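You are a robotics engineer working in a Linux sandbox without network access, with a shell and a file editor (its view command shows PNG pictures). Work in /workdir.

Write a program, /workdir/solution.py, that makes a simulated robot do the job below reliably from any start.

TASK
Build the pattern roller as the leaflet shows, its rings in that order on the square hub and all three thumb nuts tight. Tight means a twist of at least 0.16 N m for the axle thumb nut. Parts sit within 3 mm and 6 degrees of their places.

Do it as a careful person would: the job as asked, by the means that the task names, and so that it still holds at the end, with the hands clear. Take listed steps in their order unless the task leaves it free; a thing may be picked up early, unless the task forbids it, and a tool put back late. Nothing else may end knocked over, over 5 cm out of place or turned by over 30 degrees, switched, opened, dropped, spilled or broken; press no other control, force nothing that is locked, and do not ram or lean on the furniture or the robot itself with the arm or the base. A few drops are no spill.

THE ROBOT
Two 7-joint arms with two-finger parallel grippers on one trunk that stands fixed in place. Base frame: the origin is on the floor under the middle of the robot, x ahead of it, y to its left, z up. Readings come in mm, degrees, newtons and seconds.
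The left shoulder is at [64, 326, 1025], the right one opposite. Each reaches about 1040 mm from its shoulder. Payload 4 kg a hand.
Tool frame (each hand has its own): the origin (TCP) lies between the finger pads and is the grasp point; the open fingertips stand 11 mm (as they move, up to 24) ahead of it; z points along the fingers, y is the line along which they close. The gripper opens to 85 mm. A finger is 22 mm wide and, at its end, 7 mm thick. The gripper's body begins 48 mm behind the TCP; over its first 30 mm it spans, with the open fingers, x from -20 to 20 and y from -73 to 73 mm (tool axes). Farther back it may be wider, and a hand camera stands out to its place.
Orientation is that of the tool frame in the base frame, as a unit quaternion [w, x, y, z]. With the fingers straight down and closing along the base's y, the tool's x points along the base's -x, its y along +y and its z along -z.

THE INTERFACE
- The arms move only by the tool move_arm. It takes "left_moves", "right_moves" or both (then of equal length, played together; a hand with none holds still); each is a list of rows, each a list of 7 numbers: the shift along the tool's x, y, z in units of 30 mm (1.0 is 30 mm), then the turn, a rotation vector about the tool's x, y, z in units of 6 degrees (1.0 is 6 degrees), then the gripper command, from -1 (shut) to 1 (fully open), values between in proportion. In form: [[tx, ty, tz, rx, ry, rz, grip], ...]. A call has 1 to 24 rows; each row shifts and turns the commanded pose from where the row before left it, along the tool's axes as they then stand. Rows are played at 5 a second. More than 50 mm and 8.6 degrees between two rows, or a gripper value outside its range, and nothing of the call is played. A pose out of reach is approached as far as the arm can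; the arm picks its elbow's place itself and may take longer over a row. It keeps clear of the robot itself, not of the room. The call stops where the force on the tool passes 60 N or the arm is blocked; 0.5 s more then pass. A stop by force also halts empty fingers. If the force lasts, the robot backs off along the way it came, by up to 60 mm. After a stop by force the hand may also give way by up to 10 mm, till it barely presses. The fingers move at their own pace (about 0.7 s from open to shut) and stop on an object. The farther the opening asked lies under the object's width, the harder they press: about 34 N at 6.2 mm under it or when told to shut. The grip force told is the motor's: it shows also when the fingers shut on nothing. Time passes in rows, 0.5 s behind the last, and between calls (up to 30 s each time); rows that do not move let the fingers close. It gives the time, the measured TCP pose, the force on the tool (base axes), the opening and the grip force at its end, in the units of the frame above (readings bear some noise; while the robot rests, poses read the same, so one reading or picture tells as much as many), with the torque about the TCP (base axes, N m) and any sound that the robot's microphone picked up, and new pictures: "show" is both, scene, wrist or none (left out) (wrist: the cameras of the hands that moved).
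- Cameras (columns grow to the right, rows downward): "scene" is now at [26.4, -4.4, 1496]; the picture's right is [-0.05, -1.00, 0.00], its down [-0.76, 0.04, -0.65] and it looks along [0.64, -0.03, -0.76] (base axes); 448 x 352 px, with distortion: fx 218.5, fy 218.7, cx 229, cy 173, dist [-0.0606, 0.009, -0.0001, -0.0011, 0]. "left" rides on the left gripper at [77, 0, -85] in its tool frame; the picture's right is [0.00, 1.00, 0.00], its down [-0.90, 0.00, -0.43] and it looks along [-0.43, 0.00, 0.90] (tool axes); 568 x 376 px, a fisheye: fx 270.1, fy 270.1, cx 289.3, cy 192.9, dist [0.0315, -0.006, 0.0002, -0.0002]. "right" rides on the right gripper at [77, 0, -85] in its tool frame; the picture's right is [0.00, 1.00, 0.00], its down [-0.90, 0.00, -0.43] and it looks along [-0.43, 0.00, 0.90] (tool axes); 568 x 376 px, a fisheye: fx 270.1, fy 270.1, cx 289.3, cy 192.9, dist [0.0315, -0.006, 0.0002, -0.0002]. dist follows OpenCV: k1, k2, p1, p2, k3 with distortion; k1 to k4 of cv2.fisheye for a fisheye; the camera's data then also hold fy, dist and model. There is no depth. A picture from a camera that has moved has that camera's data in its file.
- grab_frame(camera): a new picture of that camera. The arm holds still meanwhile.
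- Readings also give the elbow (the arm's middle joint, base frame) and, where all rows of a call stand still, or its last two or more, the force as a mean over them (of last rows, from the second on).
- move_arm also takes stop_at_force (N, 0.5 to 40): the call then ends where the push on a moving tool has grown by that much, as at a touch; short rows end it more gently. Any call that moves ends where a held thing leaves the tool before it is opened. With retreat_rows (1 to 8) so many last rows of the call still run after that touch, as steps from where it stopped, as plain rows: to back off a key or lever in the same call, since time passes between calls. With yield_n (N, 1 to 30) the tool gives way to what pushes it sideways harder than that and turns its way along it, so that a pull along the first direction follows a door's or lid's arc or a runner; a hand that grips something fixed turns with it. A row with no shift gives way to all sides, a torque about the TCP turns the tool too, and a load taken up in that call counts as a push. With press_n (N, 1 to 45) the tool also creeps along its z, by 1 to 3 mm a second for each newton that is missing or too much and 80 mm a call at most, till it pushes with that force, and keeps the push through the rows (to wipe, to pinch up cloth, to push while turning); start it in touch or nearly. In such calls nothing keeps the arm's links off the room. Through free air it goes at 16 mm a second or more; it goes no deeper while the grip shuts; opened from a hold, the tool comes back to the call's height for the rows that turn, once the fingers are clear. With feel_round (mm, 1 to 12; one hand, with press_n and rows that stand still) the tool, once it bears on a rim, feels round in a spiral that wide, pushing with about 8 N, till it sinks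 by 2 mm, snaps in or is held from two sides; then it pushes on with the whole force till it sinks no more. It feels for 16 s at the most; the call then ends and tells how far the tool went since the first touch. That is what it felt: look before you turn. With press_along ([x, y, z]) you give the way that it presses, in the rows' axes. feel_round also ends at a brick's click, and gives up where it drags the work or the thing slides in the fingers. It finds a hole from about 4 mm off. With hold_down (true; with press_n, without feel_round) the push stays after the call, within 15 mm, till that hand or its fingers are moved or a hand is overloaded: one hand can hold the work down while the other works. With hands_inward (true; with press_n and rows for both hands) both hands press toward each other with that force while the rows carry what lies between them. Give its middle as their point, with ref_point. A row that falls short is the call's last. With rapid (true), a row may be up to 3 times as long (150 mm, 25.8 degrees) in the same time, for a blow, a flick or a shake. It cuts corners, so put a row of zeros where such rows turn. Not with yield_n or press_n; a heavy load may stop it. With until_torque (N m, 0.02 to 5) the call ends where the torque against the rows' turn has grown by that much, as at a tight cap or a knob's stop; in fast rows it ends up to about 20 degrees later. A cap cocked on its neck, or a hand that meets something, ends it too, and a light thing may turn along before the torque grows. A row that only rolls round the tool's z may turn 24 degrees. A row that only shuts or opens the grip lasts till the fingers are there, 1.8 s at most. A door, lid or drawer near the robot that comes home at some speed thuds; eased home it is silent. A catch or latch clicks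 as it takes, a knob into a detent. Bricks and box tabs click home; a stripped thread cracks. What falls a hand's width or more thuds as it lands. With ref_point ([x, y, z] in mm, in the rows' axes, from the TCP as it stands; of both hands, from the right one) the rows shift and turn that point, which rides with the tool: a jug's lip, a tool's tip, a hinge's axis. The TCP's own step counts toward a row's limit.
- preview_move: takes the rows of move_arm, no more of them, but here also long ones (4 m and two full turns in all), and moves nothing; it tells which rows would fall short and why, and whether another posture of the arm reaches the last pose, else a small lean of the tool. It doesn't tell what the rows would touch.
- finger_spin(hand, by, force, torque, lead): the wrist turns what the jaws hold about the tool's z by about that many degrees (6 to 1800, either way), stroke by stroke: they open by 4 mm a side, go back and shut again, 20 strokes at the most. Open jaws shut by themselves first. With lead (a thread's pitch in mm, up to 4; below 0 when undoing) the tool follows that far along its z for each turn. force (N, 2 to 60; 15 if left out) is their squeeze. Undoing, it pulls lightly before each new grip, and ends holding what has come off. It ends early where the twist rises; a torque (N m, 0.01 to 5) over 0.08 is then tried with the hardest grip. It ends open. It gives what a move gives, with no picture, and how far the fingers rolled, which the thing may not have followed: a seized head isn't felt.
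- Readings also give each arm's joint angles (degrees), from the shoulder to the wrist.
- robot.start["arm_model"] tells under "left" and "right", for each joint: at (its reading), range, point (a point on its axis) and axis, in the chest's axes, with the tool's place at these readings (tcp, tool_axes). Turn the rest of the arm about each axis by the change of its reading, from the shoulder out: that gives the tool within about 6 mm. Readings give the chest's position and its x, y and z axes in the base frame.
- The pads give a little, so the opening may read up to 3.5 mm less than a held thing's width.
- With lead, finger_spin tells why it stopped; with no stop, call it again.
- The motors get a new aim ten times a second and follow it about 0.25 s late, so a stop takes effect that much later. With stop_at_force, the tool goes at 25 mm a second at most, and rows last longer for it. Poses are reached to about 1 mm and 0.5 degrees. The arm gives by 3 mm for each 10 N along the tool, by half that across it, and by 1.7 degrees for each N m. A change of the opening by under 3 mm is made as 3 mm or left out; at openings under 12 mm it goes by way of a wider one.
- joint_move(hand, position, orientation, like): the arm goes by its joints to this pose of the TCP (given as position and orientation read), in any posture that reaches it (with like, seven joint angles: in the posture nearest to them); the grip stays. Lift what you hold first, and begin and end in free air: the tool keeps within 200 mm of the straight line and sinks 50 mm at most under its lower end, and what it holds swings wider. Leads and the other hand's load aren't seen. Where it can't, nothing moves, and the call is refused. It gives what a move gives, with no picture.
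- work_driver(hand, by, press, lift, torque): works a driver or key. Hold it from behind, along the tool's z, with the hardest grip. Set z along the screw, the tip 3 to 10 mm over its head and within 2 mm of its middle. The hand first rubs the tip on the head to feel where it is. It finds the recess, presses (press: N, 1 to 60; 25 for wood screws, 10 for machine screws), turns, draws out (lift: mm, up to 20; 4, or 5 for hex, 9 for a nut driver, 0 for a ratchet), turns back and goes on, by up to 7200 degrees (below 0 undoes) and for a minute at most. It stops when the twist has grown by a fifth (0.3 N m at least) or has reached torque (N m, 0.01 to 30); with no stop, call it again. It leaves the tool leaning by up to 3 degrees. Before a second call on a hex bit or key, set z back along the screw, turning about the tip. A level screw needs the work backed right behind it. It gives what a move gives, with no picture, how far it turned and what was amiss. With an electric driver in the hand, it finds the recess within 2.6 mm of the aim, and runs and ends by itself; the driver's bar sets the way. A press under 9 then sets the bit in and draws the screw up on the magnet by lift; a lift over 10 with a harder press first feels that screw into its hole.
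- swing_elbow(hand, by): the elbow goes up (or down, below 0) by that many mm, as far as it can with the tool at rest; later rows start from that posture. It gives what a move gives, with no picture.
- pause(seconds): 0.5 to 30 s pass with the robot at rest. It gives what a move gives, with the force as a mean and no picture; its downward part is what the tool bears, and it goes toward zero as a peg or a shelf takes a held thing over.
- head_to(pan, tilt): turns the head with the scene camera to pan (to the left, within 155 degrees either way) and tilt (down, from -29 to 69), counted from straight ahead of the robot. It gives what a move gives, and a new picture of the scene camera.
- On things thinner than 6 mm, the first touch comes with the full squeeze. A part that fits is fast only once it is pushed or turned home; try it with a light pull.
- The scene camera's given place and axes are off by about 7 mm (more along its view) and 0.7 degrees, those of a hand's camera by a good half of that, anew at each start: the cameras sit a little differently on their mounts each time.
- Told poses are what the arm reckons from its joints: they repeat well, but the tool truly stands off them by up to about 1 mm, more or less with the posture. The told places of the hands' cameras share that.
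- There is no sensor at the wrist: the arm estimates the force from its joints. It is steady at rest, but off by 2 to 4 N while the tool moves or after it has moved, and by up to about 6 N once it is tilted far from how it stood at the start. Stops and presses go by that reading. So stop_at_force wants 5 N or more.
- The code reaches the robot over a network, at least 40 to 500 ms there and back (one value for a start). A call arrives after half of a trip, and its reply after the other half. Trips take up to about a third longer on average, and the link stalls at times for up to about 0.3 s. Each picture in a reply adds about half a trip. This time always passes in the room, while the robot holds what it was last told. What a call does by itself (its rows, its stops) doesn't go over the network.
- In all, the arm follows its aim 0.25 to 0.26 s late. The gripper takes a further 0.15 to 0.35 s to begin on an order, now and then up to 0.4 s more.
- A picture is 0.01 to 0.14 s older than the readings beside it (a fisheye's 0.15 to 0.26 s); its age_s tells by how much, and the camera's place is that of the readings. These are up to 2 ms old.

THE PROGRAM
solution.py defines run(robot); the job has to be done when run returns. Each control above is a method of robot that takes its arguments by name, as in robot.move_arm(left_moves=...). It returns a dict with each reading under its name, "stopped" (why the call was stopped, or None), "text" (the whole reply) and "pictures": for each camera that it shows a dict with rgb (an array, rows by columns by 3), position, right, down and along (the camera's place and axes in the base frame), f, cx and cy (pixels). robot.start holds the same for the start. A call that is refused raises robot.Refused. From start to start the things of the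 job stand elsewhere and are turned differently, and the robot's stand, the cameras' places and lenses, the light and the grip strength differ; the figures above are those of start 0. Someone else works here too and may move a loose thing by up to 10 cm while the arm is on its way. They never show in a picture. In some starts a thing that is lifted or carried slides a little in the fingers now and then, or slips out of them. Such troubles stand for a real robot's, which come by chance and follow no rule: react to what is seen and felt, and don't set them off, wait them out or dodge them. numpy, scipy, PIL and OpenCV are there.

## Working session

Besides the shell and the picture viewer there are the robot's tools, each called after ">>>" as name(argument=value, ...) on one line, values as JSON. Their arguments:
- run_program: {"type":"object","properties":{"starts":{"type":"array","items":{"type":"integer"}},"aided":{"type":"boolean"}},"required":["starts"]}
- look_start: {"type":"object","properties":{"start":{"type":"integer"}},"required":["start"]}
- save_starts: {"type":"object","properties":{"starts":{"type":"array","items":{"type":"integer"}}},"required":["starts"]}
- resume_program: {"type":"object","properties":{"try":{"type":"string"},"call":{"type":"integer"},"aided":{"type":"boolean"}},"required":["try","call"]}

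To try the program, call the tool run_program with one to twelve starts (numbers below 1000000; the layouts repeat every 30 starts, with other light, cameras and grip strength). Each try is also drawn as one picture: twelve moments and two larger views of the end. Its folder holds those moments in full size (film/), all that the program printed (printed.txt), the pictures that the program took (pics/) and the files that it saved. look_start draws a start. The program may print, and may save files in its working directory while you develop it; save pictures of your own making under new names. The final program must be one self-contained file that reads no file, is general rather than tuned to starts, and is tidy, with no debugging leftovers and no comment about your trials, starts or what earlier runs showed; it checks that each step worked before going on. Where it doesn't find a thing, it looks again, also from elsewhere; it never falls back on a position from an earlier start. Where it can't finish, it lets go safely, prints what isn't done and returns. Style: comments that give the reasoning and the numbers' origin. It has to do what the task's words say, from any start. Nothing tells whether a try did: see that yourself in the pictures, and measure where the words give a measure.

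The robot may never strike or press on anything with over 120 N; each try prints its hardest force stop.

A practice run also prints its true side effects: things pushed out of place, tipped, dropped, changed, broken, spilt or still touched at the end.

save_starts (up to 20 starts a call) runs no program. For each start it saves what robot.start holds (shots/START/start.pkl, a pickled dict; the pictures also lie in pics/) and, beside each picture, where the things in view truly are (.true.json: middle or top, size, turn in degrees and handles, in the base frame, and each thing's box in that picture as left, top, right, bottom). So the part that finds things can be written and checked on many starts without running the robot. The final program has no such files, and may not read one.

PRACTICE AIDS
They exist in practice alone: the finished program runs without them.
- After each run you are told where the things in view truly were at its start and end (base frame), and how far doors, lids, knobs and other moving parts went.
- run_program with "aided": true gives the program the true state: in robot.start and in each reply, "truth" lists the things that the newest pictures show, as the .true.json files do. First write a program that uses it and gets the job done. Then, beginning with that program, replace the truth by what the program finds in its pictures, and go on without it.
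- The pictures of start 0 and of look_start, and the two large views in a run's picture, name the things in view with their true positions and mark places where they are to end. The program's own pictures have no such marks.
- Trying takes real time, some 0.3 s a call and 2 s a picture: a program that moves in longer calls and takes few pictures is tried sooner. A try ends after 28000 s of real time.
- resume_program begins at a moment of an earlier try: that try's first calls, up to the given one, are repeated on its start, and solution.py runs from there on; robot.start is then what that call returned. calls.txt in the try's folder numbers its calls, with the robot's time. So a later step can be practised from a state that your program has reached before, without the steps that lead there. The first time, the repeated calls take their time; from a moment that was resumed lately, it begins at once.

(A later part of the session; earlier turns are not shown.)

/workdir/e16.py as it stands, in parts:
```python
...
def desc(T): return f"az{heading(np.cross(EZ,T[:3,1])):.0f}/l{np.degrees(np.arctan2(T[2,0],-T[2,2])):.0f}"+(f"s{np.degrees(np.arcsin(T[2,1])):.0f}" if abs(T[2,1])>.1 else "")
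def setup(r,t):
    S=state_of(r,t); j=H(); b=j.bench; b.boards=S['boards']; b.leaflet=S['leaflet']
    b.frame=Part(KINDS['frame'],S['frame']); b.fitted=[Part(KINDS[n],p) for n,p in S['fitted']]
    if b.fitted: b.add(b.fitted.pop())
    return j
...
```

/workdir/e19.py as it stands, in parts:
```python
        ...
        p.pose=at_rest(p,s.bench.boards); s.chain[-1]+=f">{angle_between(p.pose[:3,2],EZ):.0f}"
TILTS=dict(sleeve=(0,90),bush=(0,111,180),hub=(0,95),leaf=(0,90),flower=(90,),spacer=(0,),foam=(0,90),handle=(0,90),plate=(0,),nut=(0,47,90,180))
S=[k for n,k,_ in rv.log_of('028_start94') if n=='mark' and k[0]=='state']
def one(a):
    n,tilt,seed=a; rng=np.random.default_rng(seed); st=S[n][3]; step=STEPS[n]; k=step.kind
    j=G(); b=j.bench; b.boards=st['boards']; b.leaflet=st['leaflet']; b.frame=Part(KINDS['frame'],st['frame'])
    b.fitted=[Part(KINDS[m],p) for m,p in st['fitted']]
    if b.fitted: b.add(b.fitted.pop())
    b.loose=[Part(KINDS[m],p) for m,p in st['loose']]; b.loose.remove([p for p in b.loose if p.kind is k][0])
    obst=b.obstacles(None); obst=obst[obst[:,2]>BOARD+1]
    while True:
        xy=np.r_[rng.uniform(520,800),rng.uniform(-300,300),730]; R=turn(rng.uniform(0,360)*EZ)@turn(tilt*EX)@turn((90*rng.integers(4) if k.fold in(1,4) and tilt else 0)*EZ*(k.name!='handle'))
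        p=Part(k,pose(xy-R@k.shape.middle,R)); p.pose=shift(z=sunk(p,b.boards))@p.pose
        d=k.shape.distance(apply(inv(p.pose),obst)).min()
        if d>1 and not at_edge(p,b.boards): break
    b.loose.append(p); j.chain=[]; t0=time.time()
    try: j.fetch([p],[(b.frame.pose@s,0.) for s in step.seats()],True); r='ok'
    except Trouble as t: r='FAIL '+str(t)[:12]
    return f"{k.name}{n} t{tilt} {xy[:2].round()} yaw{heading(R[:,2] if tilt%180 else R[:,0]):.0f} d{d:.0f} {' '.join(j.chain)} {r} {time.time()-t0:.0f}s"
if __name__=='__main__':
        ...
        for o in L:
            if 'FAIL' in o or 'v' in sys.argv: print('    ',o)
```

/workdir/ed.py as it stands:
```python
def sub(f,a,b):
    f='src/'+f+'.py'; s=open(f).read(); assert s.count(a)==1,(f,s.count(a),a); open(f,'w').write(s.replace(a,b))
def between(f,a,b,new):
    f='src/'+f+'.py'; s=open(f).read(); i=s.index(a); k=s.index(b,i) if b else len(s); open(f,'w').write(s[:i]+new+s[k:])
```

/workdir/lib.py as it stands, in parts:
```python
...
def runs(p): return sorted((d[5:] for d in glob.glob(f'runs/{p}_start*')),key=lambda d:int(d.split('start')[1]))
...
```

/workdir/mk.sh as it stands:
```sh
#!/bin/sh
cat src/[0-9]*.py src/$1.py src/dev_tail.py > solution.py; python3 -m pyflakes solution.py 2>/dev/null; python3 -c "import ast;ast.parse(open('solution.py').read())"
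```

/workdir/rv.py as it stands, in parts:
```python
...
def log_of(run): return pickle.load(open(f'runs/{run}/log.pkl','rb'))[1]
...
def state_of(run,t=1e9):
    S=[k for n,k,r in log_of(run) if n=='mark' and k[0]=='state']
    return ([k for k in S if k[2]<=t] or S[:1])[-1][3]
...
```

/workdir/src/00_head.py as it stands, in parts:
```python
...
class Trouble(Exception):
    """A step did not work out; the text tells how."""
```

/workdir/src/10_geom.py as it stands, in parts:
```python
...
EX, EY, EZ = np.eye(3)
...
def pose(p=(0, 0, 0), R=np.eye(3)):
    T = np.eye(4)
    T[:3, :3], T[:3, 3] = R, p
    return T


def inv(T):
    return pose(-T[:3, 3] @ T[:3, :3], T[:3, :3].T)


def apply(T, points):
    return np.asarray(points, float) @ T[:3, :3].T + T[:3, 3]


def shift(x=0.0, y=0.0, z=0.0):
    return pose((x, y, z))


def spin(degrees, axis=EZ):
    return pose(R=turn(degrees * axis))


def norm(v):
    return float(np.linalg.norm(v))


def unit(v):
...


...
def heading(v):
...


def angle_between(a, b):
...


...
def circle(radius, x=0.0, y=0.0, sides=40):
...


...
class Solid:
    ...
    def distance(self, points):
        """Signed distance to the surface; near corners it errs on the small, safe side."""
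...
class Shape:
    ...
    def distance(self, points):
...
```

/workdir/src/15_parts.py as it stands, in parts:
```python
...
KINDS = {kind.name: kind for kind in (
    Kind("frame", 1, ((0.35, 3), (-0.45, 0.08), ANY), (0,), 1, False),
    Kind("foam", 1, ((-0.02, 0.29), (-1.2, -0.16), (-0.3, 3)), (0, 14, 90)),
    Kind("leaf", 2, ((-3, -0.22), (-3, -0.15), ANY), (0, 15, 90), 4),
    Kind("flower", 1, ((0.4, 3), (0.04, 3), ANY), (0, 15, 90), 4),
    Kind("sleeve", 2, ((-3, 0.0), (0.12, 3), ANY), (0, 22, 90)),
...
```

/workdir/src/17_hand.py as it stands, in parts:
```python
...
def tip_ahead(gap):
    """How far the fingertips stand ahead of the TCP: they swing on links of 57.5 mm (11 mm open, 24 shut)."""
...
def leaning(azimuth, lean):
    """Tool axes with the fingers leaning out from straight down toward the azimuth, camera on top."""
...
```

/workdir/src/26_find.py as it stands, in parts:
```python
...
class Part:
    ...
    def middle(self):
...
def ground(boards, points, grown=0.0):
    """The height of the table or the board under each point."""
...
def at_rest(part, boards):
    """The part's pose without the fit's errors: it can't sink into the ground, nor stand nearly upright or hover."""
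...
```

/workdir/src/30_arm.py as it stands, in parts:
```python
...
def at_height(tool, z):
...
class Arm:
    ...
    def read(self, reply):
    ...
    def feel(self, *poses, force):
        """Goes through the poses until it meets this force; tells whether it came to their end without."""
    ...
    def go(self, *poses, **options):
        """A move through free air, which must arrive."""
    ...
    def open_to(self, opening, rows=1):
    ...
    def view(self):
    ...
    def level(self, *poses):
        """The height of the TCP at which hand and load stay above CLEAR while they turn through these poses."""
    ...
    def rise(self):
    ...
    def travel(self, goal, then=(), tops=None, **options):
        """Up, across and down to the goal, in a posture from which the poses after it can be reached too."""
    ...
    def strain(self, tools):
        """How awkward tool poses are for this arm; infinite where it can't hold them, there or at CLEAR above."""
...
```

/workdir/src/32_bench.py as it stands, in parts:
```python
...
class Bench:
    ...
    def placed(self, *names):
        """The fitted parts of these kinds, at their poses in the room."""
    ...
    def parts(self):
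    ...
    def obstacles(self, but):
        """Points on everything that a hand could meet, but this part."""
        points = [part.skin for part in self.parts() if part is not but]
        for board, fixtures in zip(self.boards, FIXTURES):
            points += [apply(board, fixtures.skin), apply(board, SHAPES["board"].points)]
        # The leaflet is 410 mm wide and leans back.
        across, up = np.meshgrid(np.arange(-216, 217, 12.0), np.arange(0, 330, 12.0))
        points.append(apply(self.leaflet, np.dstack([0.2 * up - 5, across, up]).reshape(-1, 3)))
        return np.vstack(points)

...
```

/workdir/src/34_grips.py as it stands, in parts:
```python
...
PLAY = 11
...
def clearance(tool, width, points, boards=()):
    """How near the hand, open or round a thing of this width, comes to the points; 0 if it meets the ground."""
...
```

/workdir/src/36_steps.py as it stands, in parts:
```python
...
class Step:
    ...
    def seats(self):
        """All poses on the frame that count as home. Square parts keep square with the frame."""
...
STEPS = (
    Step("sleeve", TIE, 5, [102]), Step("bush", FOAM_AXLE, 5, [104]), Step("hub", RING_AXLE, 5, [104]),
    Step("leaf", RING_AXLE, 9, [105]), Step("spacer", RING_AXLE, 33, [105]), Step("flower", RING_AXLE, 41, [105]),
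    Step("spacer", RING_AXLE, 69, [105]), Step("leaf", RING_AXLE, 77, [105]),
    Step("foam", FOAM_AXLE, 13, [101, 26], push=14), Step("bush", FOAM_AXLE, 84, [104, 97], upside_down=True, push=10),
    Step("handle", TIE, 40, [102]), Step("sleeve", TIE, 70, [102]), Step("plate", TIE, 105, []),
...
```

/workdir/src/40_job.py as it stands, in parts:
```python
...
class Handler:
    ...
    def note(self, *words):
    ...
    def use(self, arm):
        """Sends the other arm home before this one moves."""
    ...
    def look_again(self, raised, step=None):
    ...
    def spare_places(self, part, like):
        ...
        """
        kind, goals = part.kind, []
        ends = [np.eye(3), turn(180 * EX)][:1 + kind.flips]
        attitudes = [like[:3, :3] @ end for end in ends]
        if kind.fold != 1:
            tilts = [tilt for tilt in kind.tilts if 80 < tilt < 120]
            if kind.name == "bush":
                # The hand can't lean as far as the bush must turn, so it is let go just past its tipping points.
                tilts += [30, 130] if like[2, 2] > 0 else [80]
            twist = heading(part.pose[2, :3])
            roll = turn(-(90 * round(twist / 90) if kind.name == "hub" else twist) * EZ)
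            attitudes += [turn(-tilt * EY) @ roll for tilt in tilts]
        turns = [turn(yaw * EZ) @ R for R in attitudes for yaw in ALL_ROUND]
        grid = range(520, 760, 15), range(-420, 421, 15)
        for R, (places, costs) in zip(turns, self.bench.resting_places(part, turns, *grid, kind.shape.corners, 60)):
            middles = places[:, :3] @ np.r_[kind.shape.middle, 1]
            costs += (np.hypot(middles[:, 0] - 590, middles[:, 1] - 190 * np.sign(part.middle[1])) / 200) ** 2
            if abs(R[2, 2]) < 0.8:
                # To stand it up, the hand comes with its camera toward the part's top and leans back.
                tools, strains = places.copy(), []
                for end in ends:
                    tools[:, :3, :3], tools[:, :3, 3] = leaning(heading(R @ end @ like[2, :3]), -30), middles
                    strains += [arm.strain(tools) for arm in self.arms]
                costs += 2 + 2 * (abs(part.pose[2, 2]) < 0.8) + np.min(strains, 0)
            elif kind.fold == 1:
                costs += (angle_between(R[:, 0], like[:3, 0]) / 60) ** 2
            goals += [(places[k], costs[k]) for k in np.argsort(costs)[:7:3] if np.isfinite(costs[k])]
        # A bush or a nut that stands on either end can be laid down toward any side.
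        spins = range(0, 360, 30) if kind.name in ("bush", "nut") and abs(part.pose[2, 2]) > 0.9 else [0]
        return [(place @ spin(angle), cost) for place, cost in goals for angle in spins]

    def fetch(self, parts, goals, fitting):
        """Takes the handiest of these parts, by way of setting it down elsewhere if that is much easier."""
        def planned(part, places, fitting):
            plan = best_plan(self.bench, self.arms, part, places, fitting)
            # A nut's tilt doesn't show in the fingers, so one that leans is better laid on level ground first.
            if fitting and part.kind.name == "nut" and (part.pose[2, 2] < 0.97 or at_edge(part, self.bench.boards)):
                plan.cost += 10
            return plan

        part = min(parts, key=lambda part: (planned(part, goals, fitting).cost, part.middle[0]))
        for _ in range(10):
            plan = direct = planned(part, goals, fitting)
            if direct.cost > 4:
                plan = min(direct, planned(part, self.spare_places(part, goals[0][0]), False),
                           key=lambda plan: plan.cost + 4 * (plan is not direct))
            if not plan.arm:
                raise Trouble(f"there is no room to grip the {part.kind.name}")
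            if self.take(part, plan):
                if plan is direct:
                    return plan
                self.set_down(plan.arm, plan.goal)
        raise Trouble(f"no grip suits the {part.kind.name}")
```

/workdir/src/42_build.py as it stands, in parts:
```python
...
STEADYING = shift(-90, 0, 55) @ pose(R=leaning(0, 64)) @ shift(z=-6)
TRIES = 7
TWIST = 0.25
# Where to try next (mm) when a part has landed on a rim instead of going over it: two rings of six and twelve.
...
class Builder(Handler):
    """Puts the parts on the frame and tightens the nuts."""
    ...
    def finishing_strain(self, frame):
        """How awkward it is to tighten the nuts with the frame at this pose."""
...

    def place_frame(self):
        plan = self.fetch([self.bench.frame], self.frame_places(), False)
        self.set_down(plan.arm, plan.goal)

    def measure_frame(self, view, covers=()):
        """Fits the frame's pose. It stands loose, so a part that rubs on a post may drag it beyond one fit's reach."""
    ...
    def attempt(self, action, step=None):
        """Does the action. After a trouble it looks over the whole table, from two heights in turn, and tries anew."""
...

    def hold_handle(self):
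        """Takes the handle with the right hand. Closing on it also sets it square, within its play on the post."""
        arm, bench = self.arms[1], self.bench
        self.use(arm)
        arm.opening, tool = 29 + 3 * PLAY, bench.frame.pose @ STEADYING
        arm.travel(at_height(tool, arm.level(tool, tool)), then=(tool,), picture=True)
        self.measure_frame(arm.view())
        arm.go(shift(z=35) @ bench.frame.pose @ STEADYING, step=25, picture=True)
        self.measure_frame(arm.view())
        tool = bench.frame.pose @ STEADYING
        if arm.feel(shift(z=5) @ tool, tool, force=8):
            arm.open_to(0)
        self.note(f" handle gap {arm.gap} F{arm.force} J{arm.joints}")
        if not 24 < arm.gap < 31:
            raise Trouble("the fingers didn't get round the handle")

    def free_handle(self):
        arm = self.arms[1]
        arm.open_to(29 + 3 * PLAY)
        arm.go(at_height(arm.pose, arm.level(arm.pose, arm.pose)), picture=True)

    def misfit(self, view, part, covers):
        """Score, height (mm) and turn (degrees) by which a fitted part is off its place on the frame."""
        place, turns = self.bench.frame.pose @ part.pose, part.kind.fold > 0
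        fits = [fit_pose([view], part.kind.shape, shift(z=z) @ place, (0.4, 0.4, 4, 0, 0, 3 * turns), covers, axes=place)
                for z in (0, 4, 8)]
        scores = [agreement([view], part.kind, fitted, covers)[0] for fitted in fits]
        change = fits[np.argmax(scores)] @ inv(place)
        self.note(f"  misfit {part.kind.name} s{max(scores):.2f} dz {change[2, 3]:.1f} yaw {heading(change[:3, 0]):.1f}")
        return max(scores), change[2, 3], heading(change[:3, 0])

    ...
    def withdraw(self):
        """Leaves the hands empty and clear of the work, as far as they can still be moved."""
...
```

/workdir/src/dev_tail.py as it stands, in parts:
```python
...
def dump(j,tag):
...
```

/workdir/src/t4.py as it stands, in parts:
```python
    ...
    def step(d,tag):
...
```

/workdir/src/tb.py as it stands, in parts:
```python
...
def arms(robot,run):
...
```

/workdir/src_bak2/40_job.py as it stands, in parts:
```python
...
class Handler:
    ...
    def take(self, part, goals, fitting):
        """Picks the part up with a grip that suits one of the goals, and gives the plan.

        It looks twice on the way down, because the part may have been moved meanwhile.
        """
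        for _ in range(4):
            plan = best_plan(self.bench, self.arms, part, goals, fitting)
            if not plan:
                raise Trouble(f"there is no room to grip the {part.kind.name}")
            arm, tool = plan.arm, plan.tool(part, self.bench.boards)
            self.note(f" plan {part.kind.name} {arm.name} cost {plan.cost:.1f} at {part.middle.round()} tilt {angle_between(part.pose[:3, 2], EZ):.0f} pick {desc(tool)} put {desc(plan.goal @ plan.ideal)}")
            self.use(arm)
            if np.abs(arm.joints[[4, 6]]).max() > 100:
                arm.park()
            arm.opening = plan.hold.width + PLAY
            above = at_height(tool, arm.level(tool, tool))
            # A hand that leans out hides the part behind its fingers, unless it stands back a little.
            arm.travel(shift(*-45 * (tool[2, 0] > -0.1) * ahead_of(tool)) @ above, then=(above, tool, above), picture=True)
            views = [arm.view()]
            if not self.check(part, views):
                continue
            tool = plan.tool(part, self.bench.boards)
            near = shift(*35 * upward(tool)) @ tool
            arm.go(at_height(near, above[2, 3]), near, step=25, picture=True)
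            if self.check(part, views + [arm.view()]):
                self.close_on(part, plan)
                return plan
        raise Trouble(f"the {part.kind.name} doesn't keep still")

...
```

```bash
cd /workdir && cat > /tmp/p.py <<'E'
from ed import *
sub('40_job','''        return [(place @ spin(angle), cost) for place, cost in goals for angle in spins]
''','''        # The pads are wider than a nut is high, so a leaning hand may have to let go of it 3 mm above the ground.
        gaps = (0, 3) if kind.name == "nut" else (0,)
        return [(shift(z=gap) @ place @ spin(angle), cost + gap / 3)
                for place, cost in goals for angle in spins for gap in gaps]
''')
sub('40_job','''        for _ in range(10):
            plan = direct''','''        for number in range(10):
            plan = direct''')
sub('40_job','''plan.cost + 4 * (plan is not direct))''','''plan.cost + max(4, 2 * number) * (plan is not direct))''')
E
python3 - < /tmp/p.py; time python3 e19.py "[15]" 16 v | grep -v " t0 \["
```

```text
nut15 t0 16 / 16 regrips [0, 0, 0, 0, 0, 0, 0, 0, 0, 0, 0, 0, 0, 0, 0, 0]
nut15 t47 16 / 16 regrips [1, 1, 1, 1, 1, 1, 1, 2, 1, 1, 1, 1, 1, 1, 1, 1]
     nut15 t47 [ 534. -129.] yaw34 d39 r1>0 r0 ok 2s
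     nut15 t47 [693. 245.] yaw0 d39 l0>0 l0 ok 1s
     nut15 t47 [ 535. -165.] yaw-98 d56 r1>0 r0 ok 2s
     nut15 t47 [ 756. -283.] yaw57 d9 r1>0 r0 ok 1s
     nut15 t47 [ 725. -300.] yaw-114 d8 r1>0 r0 ok 1s
     nut15 t47 [750. 186.] yaw-47 d63 l2>0 l0 ok 1s
     nut15 t47 [ 558. -124.] yaw46 d26 r2>0 r0 ok 2s
     nut15 t47 [789.  49.] yaw-29 d53 l5>90 l2>0 l0 ok 3s
     nut15 t47 [697.  -1.] yaw-78 d4 r2>0 r0 ok 2s
     nut15 t47 [673. 209.] yaw-119 d66 l1>0 l0 ok 2s
     nut15 t47 [722. -68.] yaw109 d60 r2>0 r0 ok 2s
     nut15 t47 [ 599. -242.] yaw-118 d26 r0>0 r0 ok 1s
     nut15 t47 [714. 296.] yaw-66 d15 l1>0 l0 ok 1s
     nut15 t47 [710. 244.] yaw-141 d31 l0>0 l0 ok 1s
     nut15 t47 [621. 235.] yaw147 d46 l0>0 l0 ok 1s
     nut15 t47 [544.  43.] yaw-0 d37 l2>0 l0 ok 2s
nut15 t90 15 / 16 regrips [1, 1, 2, 1, 2, 2, 2, 2, 2, 1, 2, 0, 1, 2, 1, 2]
     nut15 t90 [ 692. -219.] yaw148 d13 r2>0 r0 ok 1s
     nut15 t90 [ 581. -241.] yaw-115 d37 r2>0 r0 ok 1s
     nut15 t90 [ 673. -226.] yaw47 d8 r8>90 r2>0 r0 ok 2s
     nut15 t90 [526.   6.] yaw-87 d46 l3>0 l0 ok 1s
     nut15 t90 [760.  94.] yaw-163 d60 l8>90 l1>0 l0 ok 3s
     nut15 t90 [648. 192.] yaw19 d67 l5>90 l2>0 l0 ok 2s
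     nut15 t90 [700. 132.] yaw19 d41 l8>90 l2>0 l0 ok 3s
     nut15 t90 [763.  91.] yaw62 d51 l7>90 l2>0 l0 ok 3s
     nut15 t90 [ 770. -102.] yaw72 d64 r6>90 r3>0 r0 ok 3s
     nut15 t90 [ 773. -116.] yaw-156 d57 r1>0 r0 ok 1s
     nut15 t90 [614. 300.] yaw10 d68 l5>90 l2>0 l0 ok 3s
     nut15 t90 [549. -59.] yaw-106 d19  FAIL there is no  2s
     nut15 t90 [552. -91.] yaw-151 d13 r2>0 r0 ok 2s
     nut15 t90 [796.  51.] yaw-24 d56 l6>90 l2>0 l0 ok 3s
     nut15 t90 [ 761. -206.] yaw145 d8 r3>0 r0 ok 1s
     nut15 t90 [757. 168.] yaw-67 d83 l5>90 l2>0 l0 ok 3s
nut15 t180 13 / 16 regrips [2, 0, 2, 2, 2, 2, 0, 0, 2, 3, 2, 2, 2, 2, 2, 2]
     nut15 t180 [ 532. -153.] yaw-33 d43 r5>90 r2>0 r0 ok 4s
     nut15 t180 [716.  22.] yaw119 d4  FAIL there is no  3s
     nut15 t180 [ 752. -163.] yaw111 d35 r6>90 r4>0 r0 ok 4s
     nut15 t180 [ 559. -145.] yaw-149 d32 r5>90 r4>0 r0 ok 4s
     nut15 t180 [ 593. -156.] yaw132 d43 r6>90 r4>0 r0 ok 4s
     nut15 t180 [644. -30.] yaw109 d12 r6>90 r5>0 r0 ok 5s
     nut15 t180 [593. -66.] yaw-27 d26  FAIL there is no  3s
     nut15 t180 [708.  19.] yaw-118 d2  FAIL there is no  3s
     nut15 t180 [ 625. -235.] yaw115 d8 r5>90 r4>0 r0 ok 4s
     nut15 t180 [744. 262.] yaw-153 d7 l5>90 l6>90 l2>0 l0 ok 5s
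     nut15 t180 [582. 247.] yaw-120 d32 l5>90 l2>0 l0 ok 3s
     nut15 t180 [564. -82.] yaw41 d26 r6>90 r5>0 r0 ok 4s
     nut15 t180 [535. -40.] yaw130 d31 r5>90 r5>0 r0 ok 4s
     nut15 t180 [658. -77.] yaw-43 d45 r5>90 r5>0 r0 ok 5s
     nut15 t180 [545. -47.] yaw79 d26 r5>90 r5>0 r0 ok 4s
     nut15 t180 [548. 294.] yaw8 d72 l5>90 l2>0 l0 ok 4s
real	1m21.408s
user	2m34.008s
sys	0m2.455s
```

```bash
cd /workdir && cat > d.py <<'E'
from rv import *
np.set_printoptions(precision=0,suppress=True)
for r in sum([runs(a) for a in ('025','026','027','028')],[]):
    L=open(f'runs/{r}/notes.txt').read().split('\n')
    for i,l in enumerate(L):
        if 'TROUBLE' in l and ('left the tool' in l or 'slipped' in l):
            t=float(l.split()[0]); nxt=[x for x in L[i:] if ' plan ' in x or 'TROUBLE' in x or 'STEP' in x][1:2]
            prev=[x for x in L[:i] if ' plan ' in x][-1]
            S=state_of(r,t); h='left' if ' left ' in prev else 'right'
            R=[x for n,k,x in log_of(r) if n!='mark' and 'time_s' in x and x['time_s']<=t+.5][-1]
            print(r,t,' '.join(prev.split()[2:3]+prev.split()[6:11]),'| lost at',np.array(R[h+'_position']),'frame',S['frame'][:2,3],'| next:',' '.join(nxt[0].split()[1:14]) if nxt else '')
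E
python3 d.py
```

```text
025_start1 581.0 nut at [ 638. -339. 755.] | lost at [ 637. -339.  795.] frame [624.  62.] | next: plan nut right cost 0.5 at [ 619. -265. 755.] tilt 0 pick
026_start32 745.0 nut at [ 563. -317. 752.] | lost at [ 580. -234.  795.] frame [601.  -3.] | next: plan nut right cost 0.1 at [ 581. -270. 755.] tilt 0 pick
026_start34 446.0 bush at [554. 195. 770.] tilt | lost at [672.  39. 880.] frame [616.  -4.] | next: STEP fit the handle on the tie post at 40 mm
026_start55 577.0 sleeve at [ 762. -576. 754.] | lost at [ 691. -407.  810.] frame [ 564. -109.] | next: plan sleeve right cost 1.4 at [ 712. -454. 761.] tilt 90 pick
028_start85 651.0 nut at [ 510. -487. 751.] | lost at [ 506. -482.  792.] frame [ 565. -101.] | next: plan nut right cost 1.0 at [ 642. -279. 751.] tilt 42 pick
028_start94 799.0 nut at [ 641. -135. 747.] | lost at [632. -91. 860.] frame [619.  -1.] | next: TROUBLE there is no room to grip the nut
```

```bash
cd /workdir && cat > /tmp/p.py <<'E'
from ed import *
sub('40_job','''                tilts += [30, 130] if like[2, 2] > 0 else [80]
''','''                tilts += [30, 130] if like[2, 2] > 0 else [80]
            elif part.pose[2, 2] < -0.9:
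                # On its head and hemmed in, it is first moved as it is.
                tilts += [180]
''')
sub('40_job','''            elif kind.fold == 1:
                costs +=''','''            elif R[2, 2] * like[2, 2] < 0 and not kind.flips:
                costs += 9
            elif kind.fold == 1:
                costs +=''')
E
python3 - < /tmp/p.py; python3 e19.py "[15]" 16
cat > src/t13.py <<'E'
TAIL=1
def main(robot):
    j=Builder(robot); b=j.bench; rng=np.random.default_rng(int(abs(robot.start['left_position'][0]*robot.start['right_position'][1]*10)))
    j.attempt(j.place_frame); dump(j,0); done=0
    for n,st in enumerate(STEPS[-3:]):
        try:
            j.note('STEP drop',n)
            def drop():
                plan=j.fetch([p for p in b.loose if p.kind.name=='nut'],[(b.frame.pose@s,0.) for s in st.seats()],True); arm=plan.arm
                for _ in range(30):
                    at=np.r_[b.frame.pose[:2,3]+[rng.uniform(0,110),rng.uniform(-170,-60)],rng.uniform(825,860)]
                    g=pose(at,leaning(rng.choice([-1,1])*rng.uniform(40,90),rng.uniform(-50,-35)))
                    if np.isfinite(arm.strain(g)) and clearance(g,40,b.obstacles(None),b.boards)>8: break
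                arm.travel(g); arm.load=None; arm.open_to(45); arm.rise()
            j.attempt(drop); dump(j,n+1)
            j.look_again(0); j.note('LIES',[(p.middle.round(),round(angle_between(p.pose[:3,2],EZ))) for p in b.loose if p.kind.name=='nut'])
            def fit():
                nuts=sorted([p for p in b.loose if p.kind.name=='nut'],key=lambda p:norm(p.middle-b.frame.pose[:3,3]-[50,-110,0]))
                keep=nuts[1:]
                if len(nuts)<3-n: raise Trouble('nut not found')
                orig=j.fetch; j.fetch=lambda parts,g,f: orig(nuts[:1],g,f)
                try: j.fit(st)
                finally: del j.fetch
            j.attempt(fit,st); done+=1
        except (Trouble,robot.Refused) as t: j.note('GAVE UP',t); break
    j.withdraw(); print('done',done)
TRIES=4
E
./mk.sh t13 && python3 -c "import solution"
```

```text
nut15 t0 16 / 16 regrips [0, 0, 0, 0, 0, 0, 0, 0, 0, 0, 0, 0, 0, 0, 0, 0]
nut15 t47 16 / 16 regrips [1, 1, 1, 1, 1, 1, 1, 2, 1, 1, 1, 1, 1, 1, 1, 1]
nut15 t90 15 / 16 regrips [1, 1, 2, 1, 2, 2, 2, 2, 2, 1, 2, 0, 1, 2, 1, 2]
     nut15 t90 [549. -59.] yaw-106 d19  FAIL there is no  2s
nut15 t180 13 / 16 regrips [2, 0, 2, 2, 2, 2, 0, 0, 2, 3, 2, 2, 2, 2, 2, 2]
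     nut15 t180 [716.  22.] yaw119 d4  FAIL there is no  5s
     nut15 t180 [593. -66.] yaw-27 d26  FAIL there is no  9s
     nut15 t180 [708.  19.] yaw-118 d2  FAIL there is no  7s
```

```bash
cd /workdir && cat > /tmp/p.py <<'E'
from ed import *
sub('40_job','''            elif part.pose[2, 2] < -0.9:
                # On its head and hemmed in, it is first moved as it is.
                tilts += [180]
''','')
sub('40_job','''            elif R[2, 2] * like[2, 2] < 0 and not kind.flips:
                costs += 9
''','')
sub('40_job','''            if not plan.arm:
                raise Trouble''','''            if not plan.arm:
                self.push_clear(part)
                raise Trouble''')
sub('40_job','''    def fetch(self, parts, goals, fitting):
''','''    def push_clear(self, part):
        """Shifts a part that lies too near something for any grip, if the shut fingers find a way to it."""
        for arm, route in pushes(self.bench, self.arms, part):
            self.note(f" push {part.kind.name} {arm.name} {desc(route[0])} way {heading((route[2] - route[1])[:3, 3]):.0f}")
            self.use(arm)
            arm.opening = 0.0
            arm.travel(route[0], then=route[1:])
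            arm.feel(*route[1:3], force=8)
            self.note(f"  pushed {(arm.pose - route[2])[:3, 3]} F{arm.force} {arm.reply['stopped'] or ''}")
            arm.go(arm.pose @ inv(route[2]) @ route[3], step=15)
            return arm.rise()

    def fetch(self, parts, goals, fitting):
''')
open('src/34_grips.py','a').write('''

def pushes(bench, arms, part):
    """Arms and routes by which the shut fingertips can push a part 50 mm over the ground, toward the most room first.

    They slide in along their length from 40 mm off, 18 mm behind the part; they push, and slide out again.
    """
    points, skin, ways = bench.obstacles(part), part.skin, np.c_[circle(1, sides=12), np.zeros(12)]
    rooms = np.array([[part.kind.shape.distance(apply(inv(part.pose), points - far * way)).min()
                       for far in range(0, 61, 10)] for way in ways])
    free = (rooms.min(1) >= min(rooms[0, 0], 2)) & (part.middle[0] + 60 * ways[:, 0] > bench.edge + 50)
    for way in ways[free][np.argsort(-rooms[free, -1])]:
        tip = part.middle + way * (((skin - part.middle) @ way).min() - 18)
        tip[2] = ground(bench.boards, np.array([tip, part.middle]), 12).max() + 3.5
        for lean, aside, arm in product((0, 24, 45, 55), (0, 45, -45, 90, -90), arms):
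            start = pose(tip, leaning(heading(way) + aside, lean)) @ shift(11 * bool(lean), 0, -tip_ahead(0))
            end = shift(*60 * way) @ start
            route = [start @ shift(z=-40), start, end, end @ shift(z=-40)]
            corners = [shift(z=100) @ route[0], *route, shift(z=100) @ route[3]]
            passed = (tool for a, b in zip(corners, corners[1:]) for tool in np.linspace(a, b, 6))
            if arm.strain(np.array(route)).max() < 4 and all(clearance(tool, 0, points, bench.boards) > 2
                                                             for tool in passed):
                yield arm, route
''')
E
python3 - < /tmp/p.py; python3 - <<'E'
s=open('/workdir/e19.py').read()
s=s.replace("TILTS=","""    def push_clear(s,p):
        for arm,route in pushes(s.bench,s.arms,p):
            w=unit((route[2]-route[1])[:3,3]); p.pose=at_rest(Part(p.kind,shift(*45*w)@p.pose),s.bench.boards); s.chain.append(f"PUSH{arm.name[0]} {desc(route[0])} w{heading(w):.0f}"); s.pushed=True; return
TILTS=""")
s=s.replace("""    try: j.fetch([p],[(b.frame.pose@s,0.) for s in step.seats()],True); r='ok'
    except Trouble as t: r='FAIL '+str(t)[:12]
""","""    for _ in range(4):
        j.pushed=False
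        try: j.fetch([p],[(b.frame.pose@s,0.) for s in step.seats()],True); r='ok'
        except Trouble as t: r='FAIL '+str(t)[:12]
        if not j.pushed: break
""").replace("'FAIL' in o or","'FAIL' in o or 'PUSH' in o or")
s=s.replace("xy=np.r_[rng.uniform(520,800),rng.uniform(-300,300),730];","xy=np.r_[rng.uniform(540,740),rng.uniform(-110,110),730] if 'near' in sys.argv else np.r_[rng.uniform(520,800),rng.uniform(-300,300),730];")
s=s.replace("handle=(0,90)","handle=(0,)")
open('/workdir/e19.py','w').write(s)
E
time python3 e19.py "[9,11,12,15]" 10 near
```

```text
bush9 t0 9 / 10 regrips [1, 2, 2, 2, 0, 2, 1, 1, 1, 1]
     bush9 t0 [598.  28.] yaw175 d7  FAIL there is no  8s
bush9 t111 9 / 10 regrips [0, 0, 1, 0, 0, 0, 0, 0, 0, 0]
     bush9 t111 [659. -10.] yaw-136 d7  FAIL there is no  4s
bush9 t180 10 / 10 regrips [0, 0, 0, 0, 0, 0, 0, 0, 0, 0]
sleeve11 t0 10 / 10 regrips [0, 0, 0, 0, 0, 0, 0, 0, 0, 0]
sleeve11 t90 8 / 10 regrips [1, 0, 1, 0, 0, 1, 0, 0, 0, 0]
     sleeve11 t90 [710.  88.] yaw161 d18 PUSHl az-75/l45 w-30 l7>90 l1 ok 11s
     sleeve11 t90 [571.  -8.] yaw52 d9 PUSHl az-45/l45 w-90 FAIL there is no  18s
     sleeve11 t90 [640. -36.] yaw-104 d6  FAIL there is no  8s
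plate12 t0 8 / 10 regrips [0, 0, 0, 0, 0, 0, 0, 1, 0, 0]
     plate12 t0 [575.  85.] yaw-132 d10 PUSHl az-30/l0 w-120 l3 ok 2s
     plate12 t0 [576. -12.] yaw-76 d7 PUSHl az-45/l45 w-90 PUSHr az-30/l55 w-30 r8>0 l3 ok 6s
     plate12 t0 [636.  54.] yaw-13 d7  FAIL there is no  3s
     plate12 t0 [602. -60.] yaw-18 d10  FAIL there is no  5s
nut15 t0 8 / 10 regrips [0, 0, 0, 0, 0, 0, 0, 0, 0, 0]
     nut15 t0 [725.  32.] yaw81 d7  FAIL there is no  11s
     nut15 t0 [657.   1.] yaw169 d2  FAIL there is no  16s
nut15 t47 7 / 10 regrips [1, 0, 1, 1, 1, 0, 0, 0, 1, 2]
     nut15 t47 [575. -68.] yaw117 d11  FAIL there is no  5s
     nut15 t47 [731.  41.] yaw-72 d12  FAIL there is no  5s
     nut15 t47 [567. -45.] yaw46 d13  FAIL there is no  8s
nut15 t90 9 / 10 regrips [1, 1, 0, 2, 1, 2, 3, 3, 2, 3]
     nut15 t90 [637.  14.] yaw6 d2  FAIL there is no  2s
nut15 t180 8 / 10 regrips [2, 0, 2, 2, 3, 3, 0, 3, 2, 3]
     nut15 t180 [611.  96.] yaw91 d1  FAIL there is no  8s
     nut15 t180 [592. -24.] yaw-27 d9  FAIL there is no  8s
real	3m38.071s
user	7m6.672s
sys	0m2.237s
```

```bash
cd /workdir && cp src_bak4/34_grips.py src/34_grips.py && cat > /tmp/p.py <<'E'
from ed import *
s=open('src/40_job.py').read()
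a=s.index('    def push_clear'); b=s.index('    def fetch(')
fetch=s[b:]; open('src/40_job.py','w').write(s[:a].rstrip('\n')+'\n')
fetch=fetch.replace('self.push_clear(part)','self.make_room(part)').rstrip('\n')+'\n\n'
sub('42_build','    def place_frame(self):\n',fetch+'    def place_frame(self):\n')
sub('32_bench','''        """Points on everything that a hand could meet, but this part."""
        points = [part.skin for part in self.parts() if part is not but]
''','''        """Points on everything that a hand could meet, but this part and what is fitted to it."""
        points = [part.skin for part in (self.loose if but is self.frame else self.parts()) if part is not but]
''')
sub('42_build','''TRIES = 7
''','''# Until the handle is on, the hand takes the square post instead, and leans just enough to clear the rings.
BY_THE_POST = shift(z=98) @ pose(R=leaning(0, 35)) @ shift(z=-10)
TRIES = 7
''')
between('42_build','    def hold_handle(self):','    def misfit(','''    def hold_frame(self):
        """Takes the frame with the right hand. Closing on the handle also sets that square, within its play."""
        arm, bench = self.arms[1], self.bench
        grip, width = (STEADYING, 29) if bench.placed("handle") else (BY_THE_POST, 11.6)
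        self.use(arm)
        arm.opening, tool = width + 3 * PLAY, bench.frame.pose @ grip
        arm.travel(at_height(tool, arm.level(tool, tool)), then=(tool,), picture=True)
        self.measure_frame(arm.view())
        arm.go(shift(z=35) @ bench.frame.pose @ grip, step=25, picture=True)
        self.measure_frame(arm.view())
        tool = bench.frame.pose @ grip
        if arm.feel(shift(z=5) @ tool, tool, force=8):
            arm.open_to(0)
        self.note(f" handle gap {arm.gap} F{arm.force} J{arm.joints}")
        if not -5 < arm.gap - width < 2:
            raise Trouble("the fingers didn't get hold of the frame")

    def free_frame(self):
        arm = self.arms[1]
        arm.open_to(arm.gap + 3 * PLAY)
        arm.go(at_height(arm.pose, arm.level(arm.pose, arm.pose)), picture=True)

    def make_room(self, part):
        """Slides the frame away from a part that has fallen too near it for any grip, if there is a free way."""
        arm, bench = self.arms[1], self.bench
        points, start = bench.obstacles(bench.frame), bench.frame.pose
        outline = np.vstack([built.skin for built in [bench.frame, *bench.placed(*KINDS)]])[:, :2] - part.middle[:2]

        def room(way):
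            return bench.built.shape.distance(apply(inv(shift(*way) @ start), points)).min()

        def apart(way):
            return np.linalg.norm(outline + way, axis=1).min()

        least = min(room((0, 0)), 3)
        ways = [way for way in np.vstack([circle(30, sides=16), circle(60, sides=16)])
                if all(room(passed) >= least for passed in np.linspace(0.2 * way, way, 5))
                and start[0, 3] + way[0] > bench.edge + 50 and self.finishing_strain(shift(*way) @ start) < 6]
        if ways and part is not bench.frame and apart((0, 0)) < 40 + part.kind.shape.radius:
            way = max(ways, key=apart)
            self.hold_frame()
            before = arm.pose
            # The frame drags with up to 6 N when it is fully built.
            arm.feel(shift(*way) @ before, force=15)
            bench.frame.pose = shift(*(arm.pose - before)[:2, 3]) @ bench.frame.pose
            self.note(f"  slid {way} {(arm.pose - before)[:3, 3]} F{arm.force} {arm.reply['stopped'] or ''}")
            self.free_frame()

''')
s=open('src/42_build.py').read().replace('hold_handle','hold_frame').replace('free_handle','free_frame'); open('src/42_build.py','w').write(s)
E
cat ed.py; python3 - < /tmp/p.py; python3 - <<'E'
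s=open('/workdir/e19.py').read()
a=s.index("    def push_clear"); b=s.index("TILTS=")
s=s[:a]+'''    def hold_frame(s):
        arm=s.arms[1]; arm.pose=np.eye(4); arm.force=0; arm.reply={'stopped':None}
        def feel(g,force): arm.pose=g; s.chain.append(f"PUSH{g[:2,3].round()}"); s.pushed=True
        arm.feel=feel
    def free_frame(s): pass
'''+s[b:]
open('/workdir/e19.py','w').write(s)
E
grep -n "def \|^class" src/42_build.py; time python3 e19.py "[9,11,12,15]" 10 near
```

```text
def sub(f,a,b):
    f='src/'+f+'.py'; s=open(f).read(); assert s.count(a)==1,(f,s.count(a),a); open(f,'w').write(s.replace(a,b))
def between(f,a,b,new):
    f='src/'+f+'.py'; s=open(f).read(); i=s.index(a); k=s.index(b,i) if b else len(s); open(f,'w').write(s[:i]+new+s[k:])
17:def turning_grip(arm, frame, post, height):
23:class Builder(Handler):
26:    def __init__(self, robot):
31:    def finishing_strain(self, frame):
37:    def frame_places(self):
50:    def fetch(self, parts, goals, fitting):
52:        def planned(part, places, fitting):
74:    def place_frame(self):
78:    def measure_frame(self, view, covers=()):
94:    def sight(self, arm, step, seat):
108:    def confirm(self, arm, step, seat):
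124:    def lower(self, arm, step, seat):
126:        def tool(height, offset):
129:        def height():
166:    def fit(self, step):
191:    def attempt(self, action, step=None):
208:    def hold_frame(self):
225:    def free_frame(self):
230:    def make_room(self, part):
236:        def room(way):
239:        def apart(way):
256:    def misfit(self, view, part, covers):
266:    def tighten(self, post):
289:    def tighten_nuts(self):
298:    def square_handle(self):
312:    def withdraw(self):
319:def run(robot):
bush9 t0 10 / 10 regrips [1, 2, 2, 2, 2, 2, 1, 1, 1, 1]
     bush9 t0 [598.  28.] yaw175 d7 PUSH[23. 55.] l4>111 l3>180 l2 ok 15s
bush9 t111 10 / 10 regrips [0, 0, 1, 0, 0, 0, 0, 1, 0, 0]
     bush9 t111 [659. -10.] yaw-136 d7 PUSH[-42.  42.] r5>111 r2 ok 9s
bush9 t180 10 / 10 regrips [0, 0, 0, 0, 0, 0, 0, 0, 0, 0]
sleeve11 t0 10 / 10 regrips [0, 0, 0, 0, 0, 0, 0, 0, 0, 0]
sleeve11 t90 9 / 10 regrips [1, 0, 0, 0, 0, 1, 0, 0, 0, 0]
     sleeve11 t90 [710.  88.] yaw161 d18 PUSH[-23. -55.] r2 ok 7s
     sleeve11 t90 [571.  -8.] yaw52 d9 PUSH[11. 28.] PUSH[-11. -28.] PUSH[11. 28.] PUSH[-11. -28.] FAIL there is no  28s
     sleeve11 t90 [640. -36.] yaw-104 d6 PUSH[-42.  42.] r2 ok 11s
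plate12 t0 7 / 10 regrips [0, 0, 0, 0, 0, 0, 0, 0, 0, 0]
     plate12 t0 [575.  85.] yaw-132 d10  FAIL there is no  2s
     plate12 t0 [576. -12.] yaw-76 d7 PUSH[11. 28.] PUSH[-21.  21.] PUSH[ 28. -11.] PUSH[-21. -21.] FAIL there is no  7s
     plate12 t0 [636.  54.] yaw-13 d7 PUSH[23. 55.] FAIL there is no  3s
     plate12 t0 [602. -60.] yaw-18 d10 PUSH[-55.  23.] r1 ok 1s
nut15 t0 10 / 10 regrips [0, 0, 0, 0, 0, 0, 0, 0, 0, 0]
     nut15 t0 [725.  32.] yaw81 d7 PUSH[-60.   0.] r0 ok 11s
     nut15 t0 [657.   1.] yaw169 d2 PUSH[-42.  42.] r0 ok 19s
nut15 t47 10 / 10 regrips [1, 1, 1, 1, 1, 1, 1, 0, 1, 2]
     nut15 t47 [575. -68.] yaw117 d11 PUSH[-55.  23.] r2>0 r0 ok 8s
     nut15 t47 [731.  41.] yaw-72 d12 PUSH[-60.   0.] l2>0 l0 ok 4s
     nut15 t47 [567. -45.] yaw46 d13 PUSH[-55.  23.] PUSH[-11. -28.] PUSH[ 0. 30.] r1>0 r0 ok 14s
nut15 t90 9 / 10 regrips [1, 1, 0, 2, 1, 2, 3, 3, 2, 3]
     nut15 t90 [637.  14.] yaw6 d2  FAIL there is no  2s
nut15 t180 10 / 10 regrips [2, 2, 2, 2, 3, 3, 2, 3, 2, 3]
     nut15 t180 [611.  96.] yaw91 d1 PUSH[-23. -55.] l5>90 l1>0 l0 ok 7s
     nut15 t180 [592. -24.] yaw-27 d9 PUSH[-23.  55.] r5>90 r2>0 r0 ok 8s
real	3m46.274s
user	7m22.496s
sys	0m2.852s
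```

```bash
cd /workdir && cat > d.py <<'E'
from e16 import *
S=[k for n,k,_ in log_of('028_start94') if n=='mark' and k[0]=='state']
j=setup('028_start94',S[10][2]+.1); b=j.bench; print([p.kind.name for p in b.fitted])
T=b.frame.pose@BY_THE_POST; pts=np.vstack([p.skin for p in b.placed(*KINDS)]+[b.frame.skin]); pts=pts[(np.linalg.norm(pts[:,:2]-b.frame.pose[:2,3],axis=1)>9)]
print([clearance(shift(z=z)@T,w,pts,b.boards) for w in (11.6,34) for z in (0,20,40)],j.arms[1].strain(T), clearance(T,11.6,b.frame.skin))
E
python3 d.py; ./mk.sh t13 && python3 -c "import solution"
```

```text
['sleeve', 'bush', 'hub', 'leaf', 'spacer', 'flower', 'spacer', 'leaf', 'foam', 'bush']
[np.float64(10.0), np.float64(10.0), np.float64(10.0), np.float64(10.0), np.float64(10.0), np.float64(10.0)] 0.07605933181896166 1.7000000000228956
```

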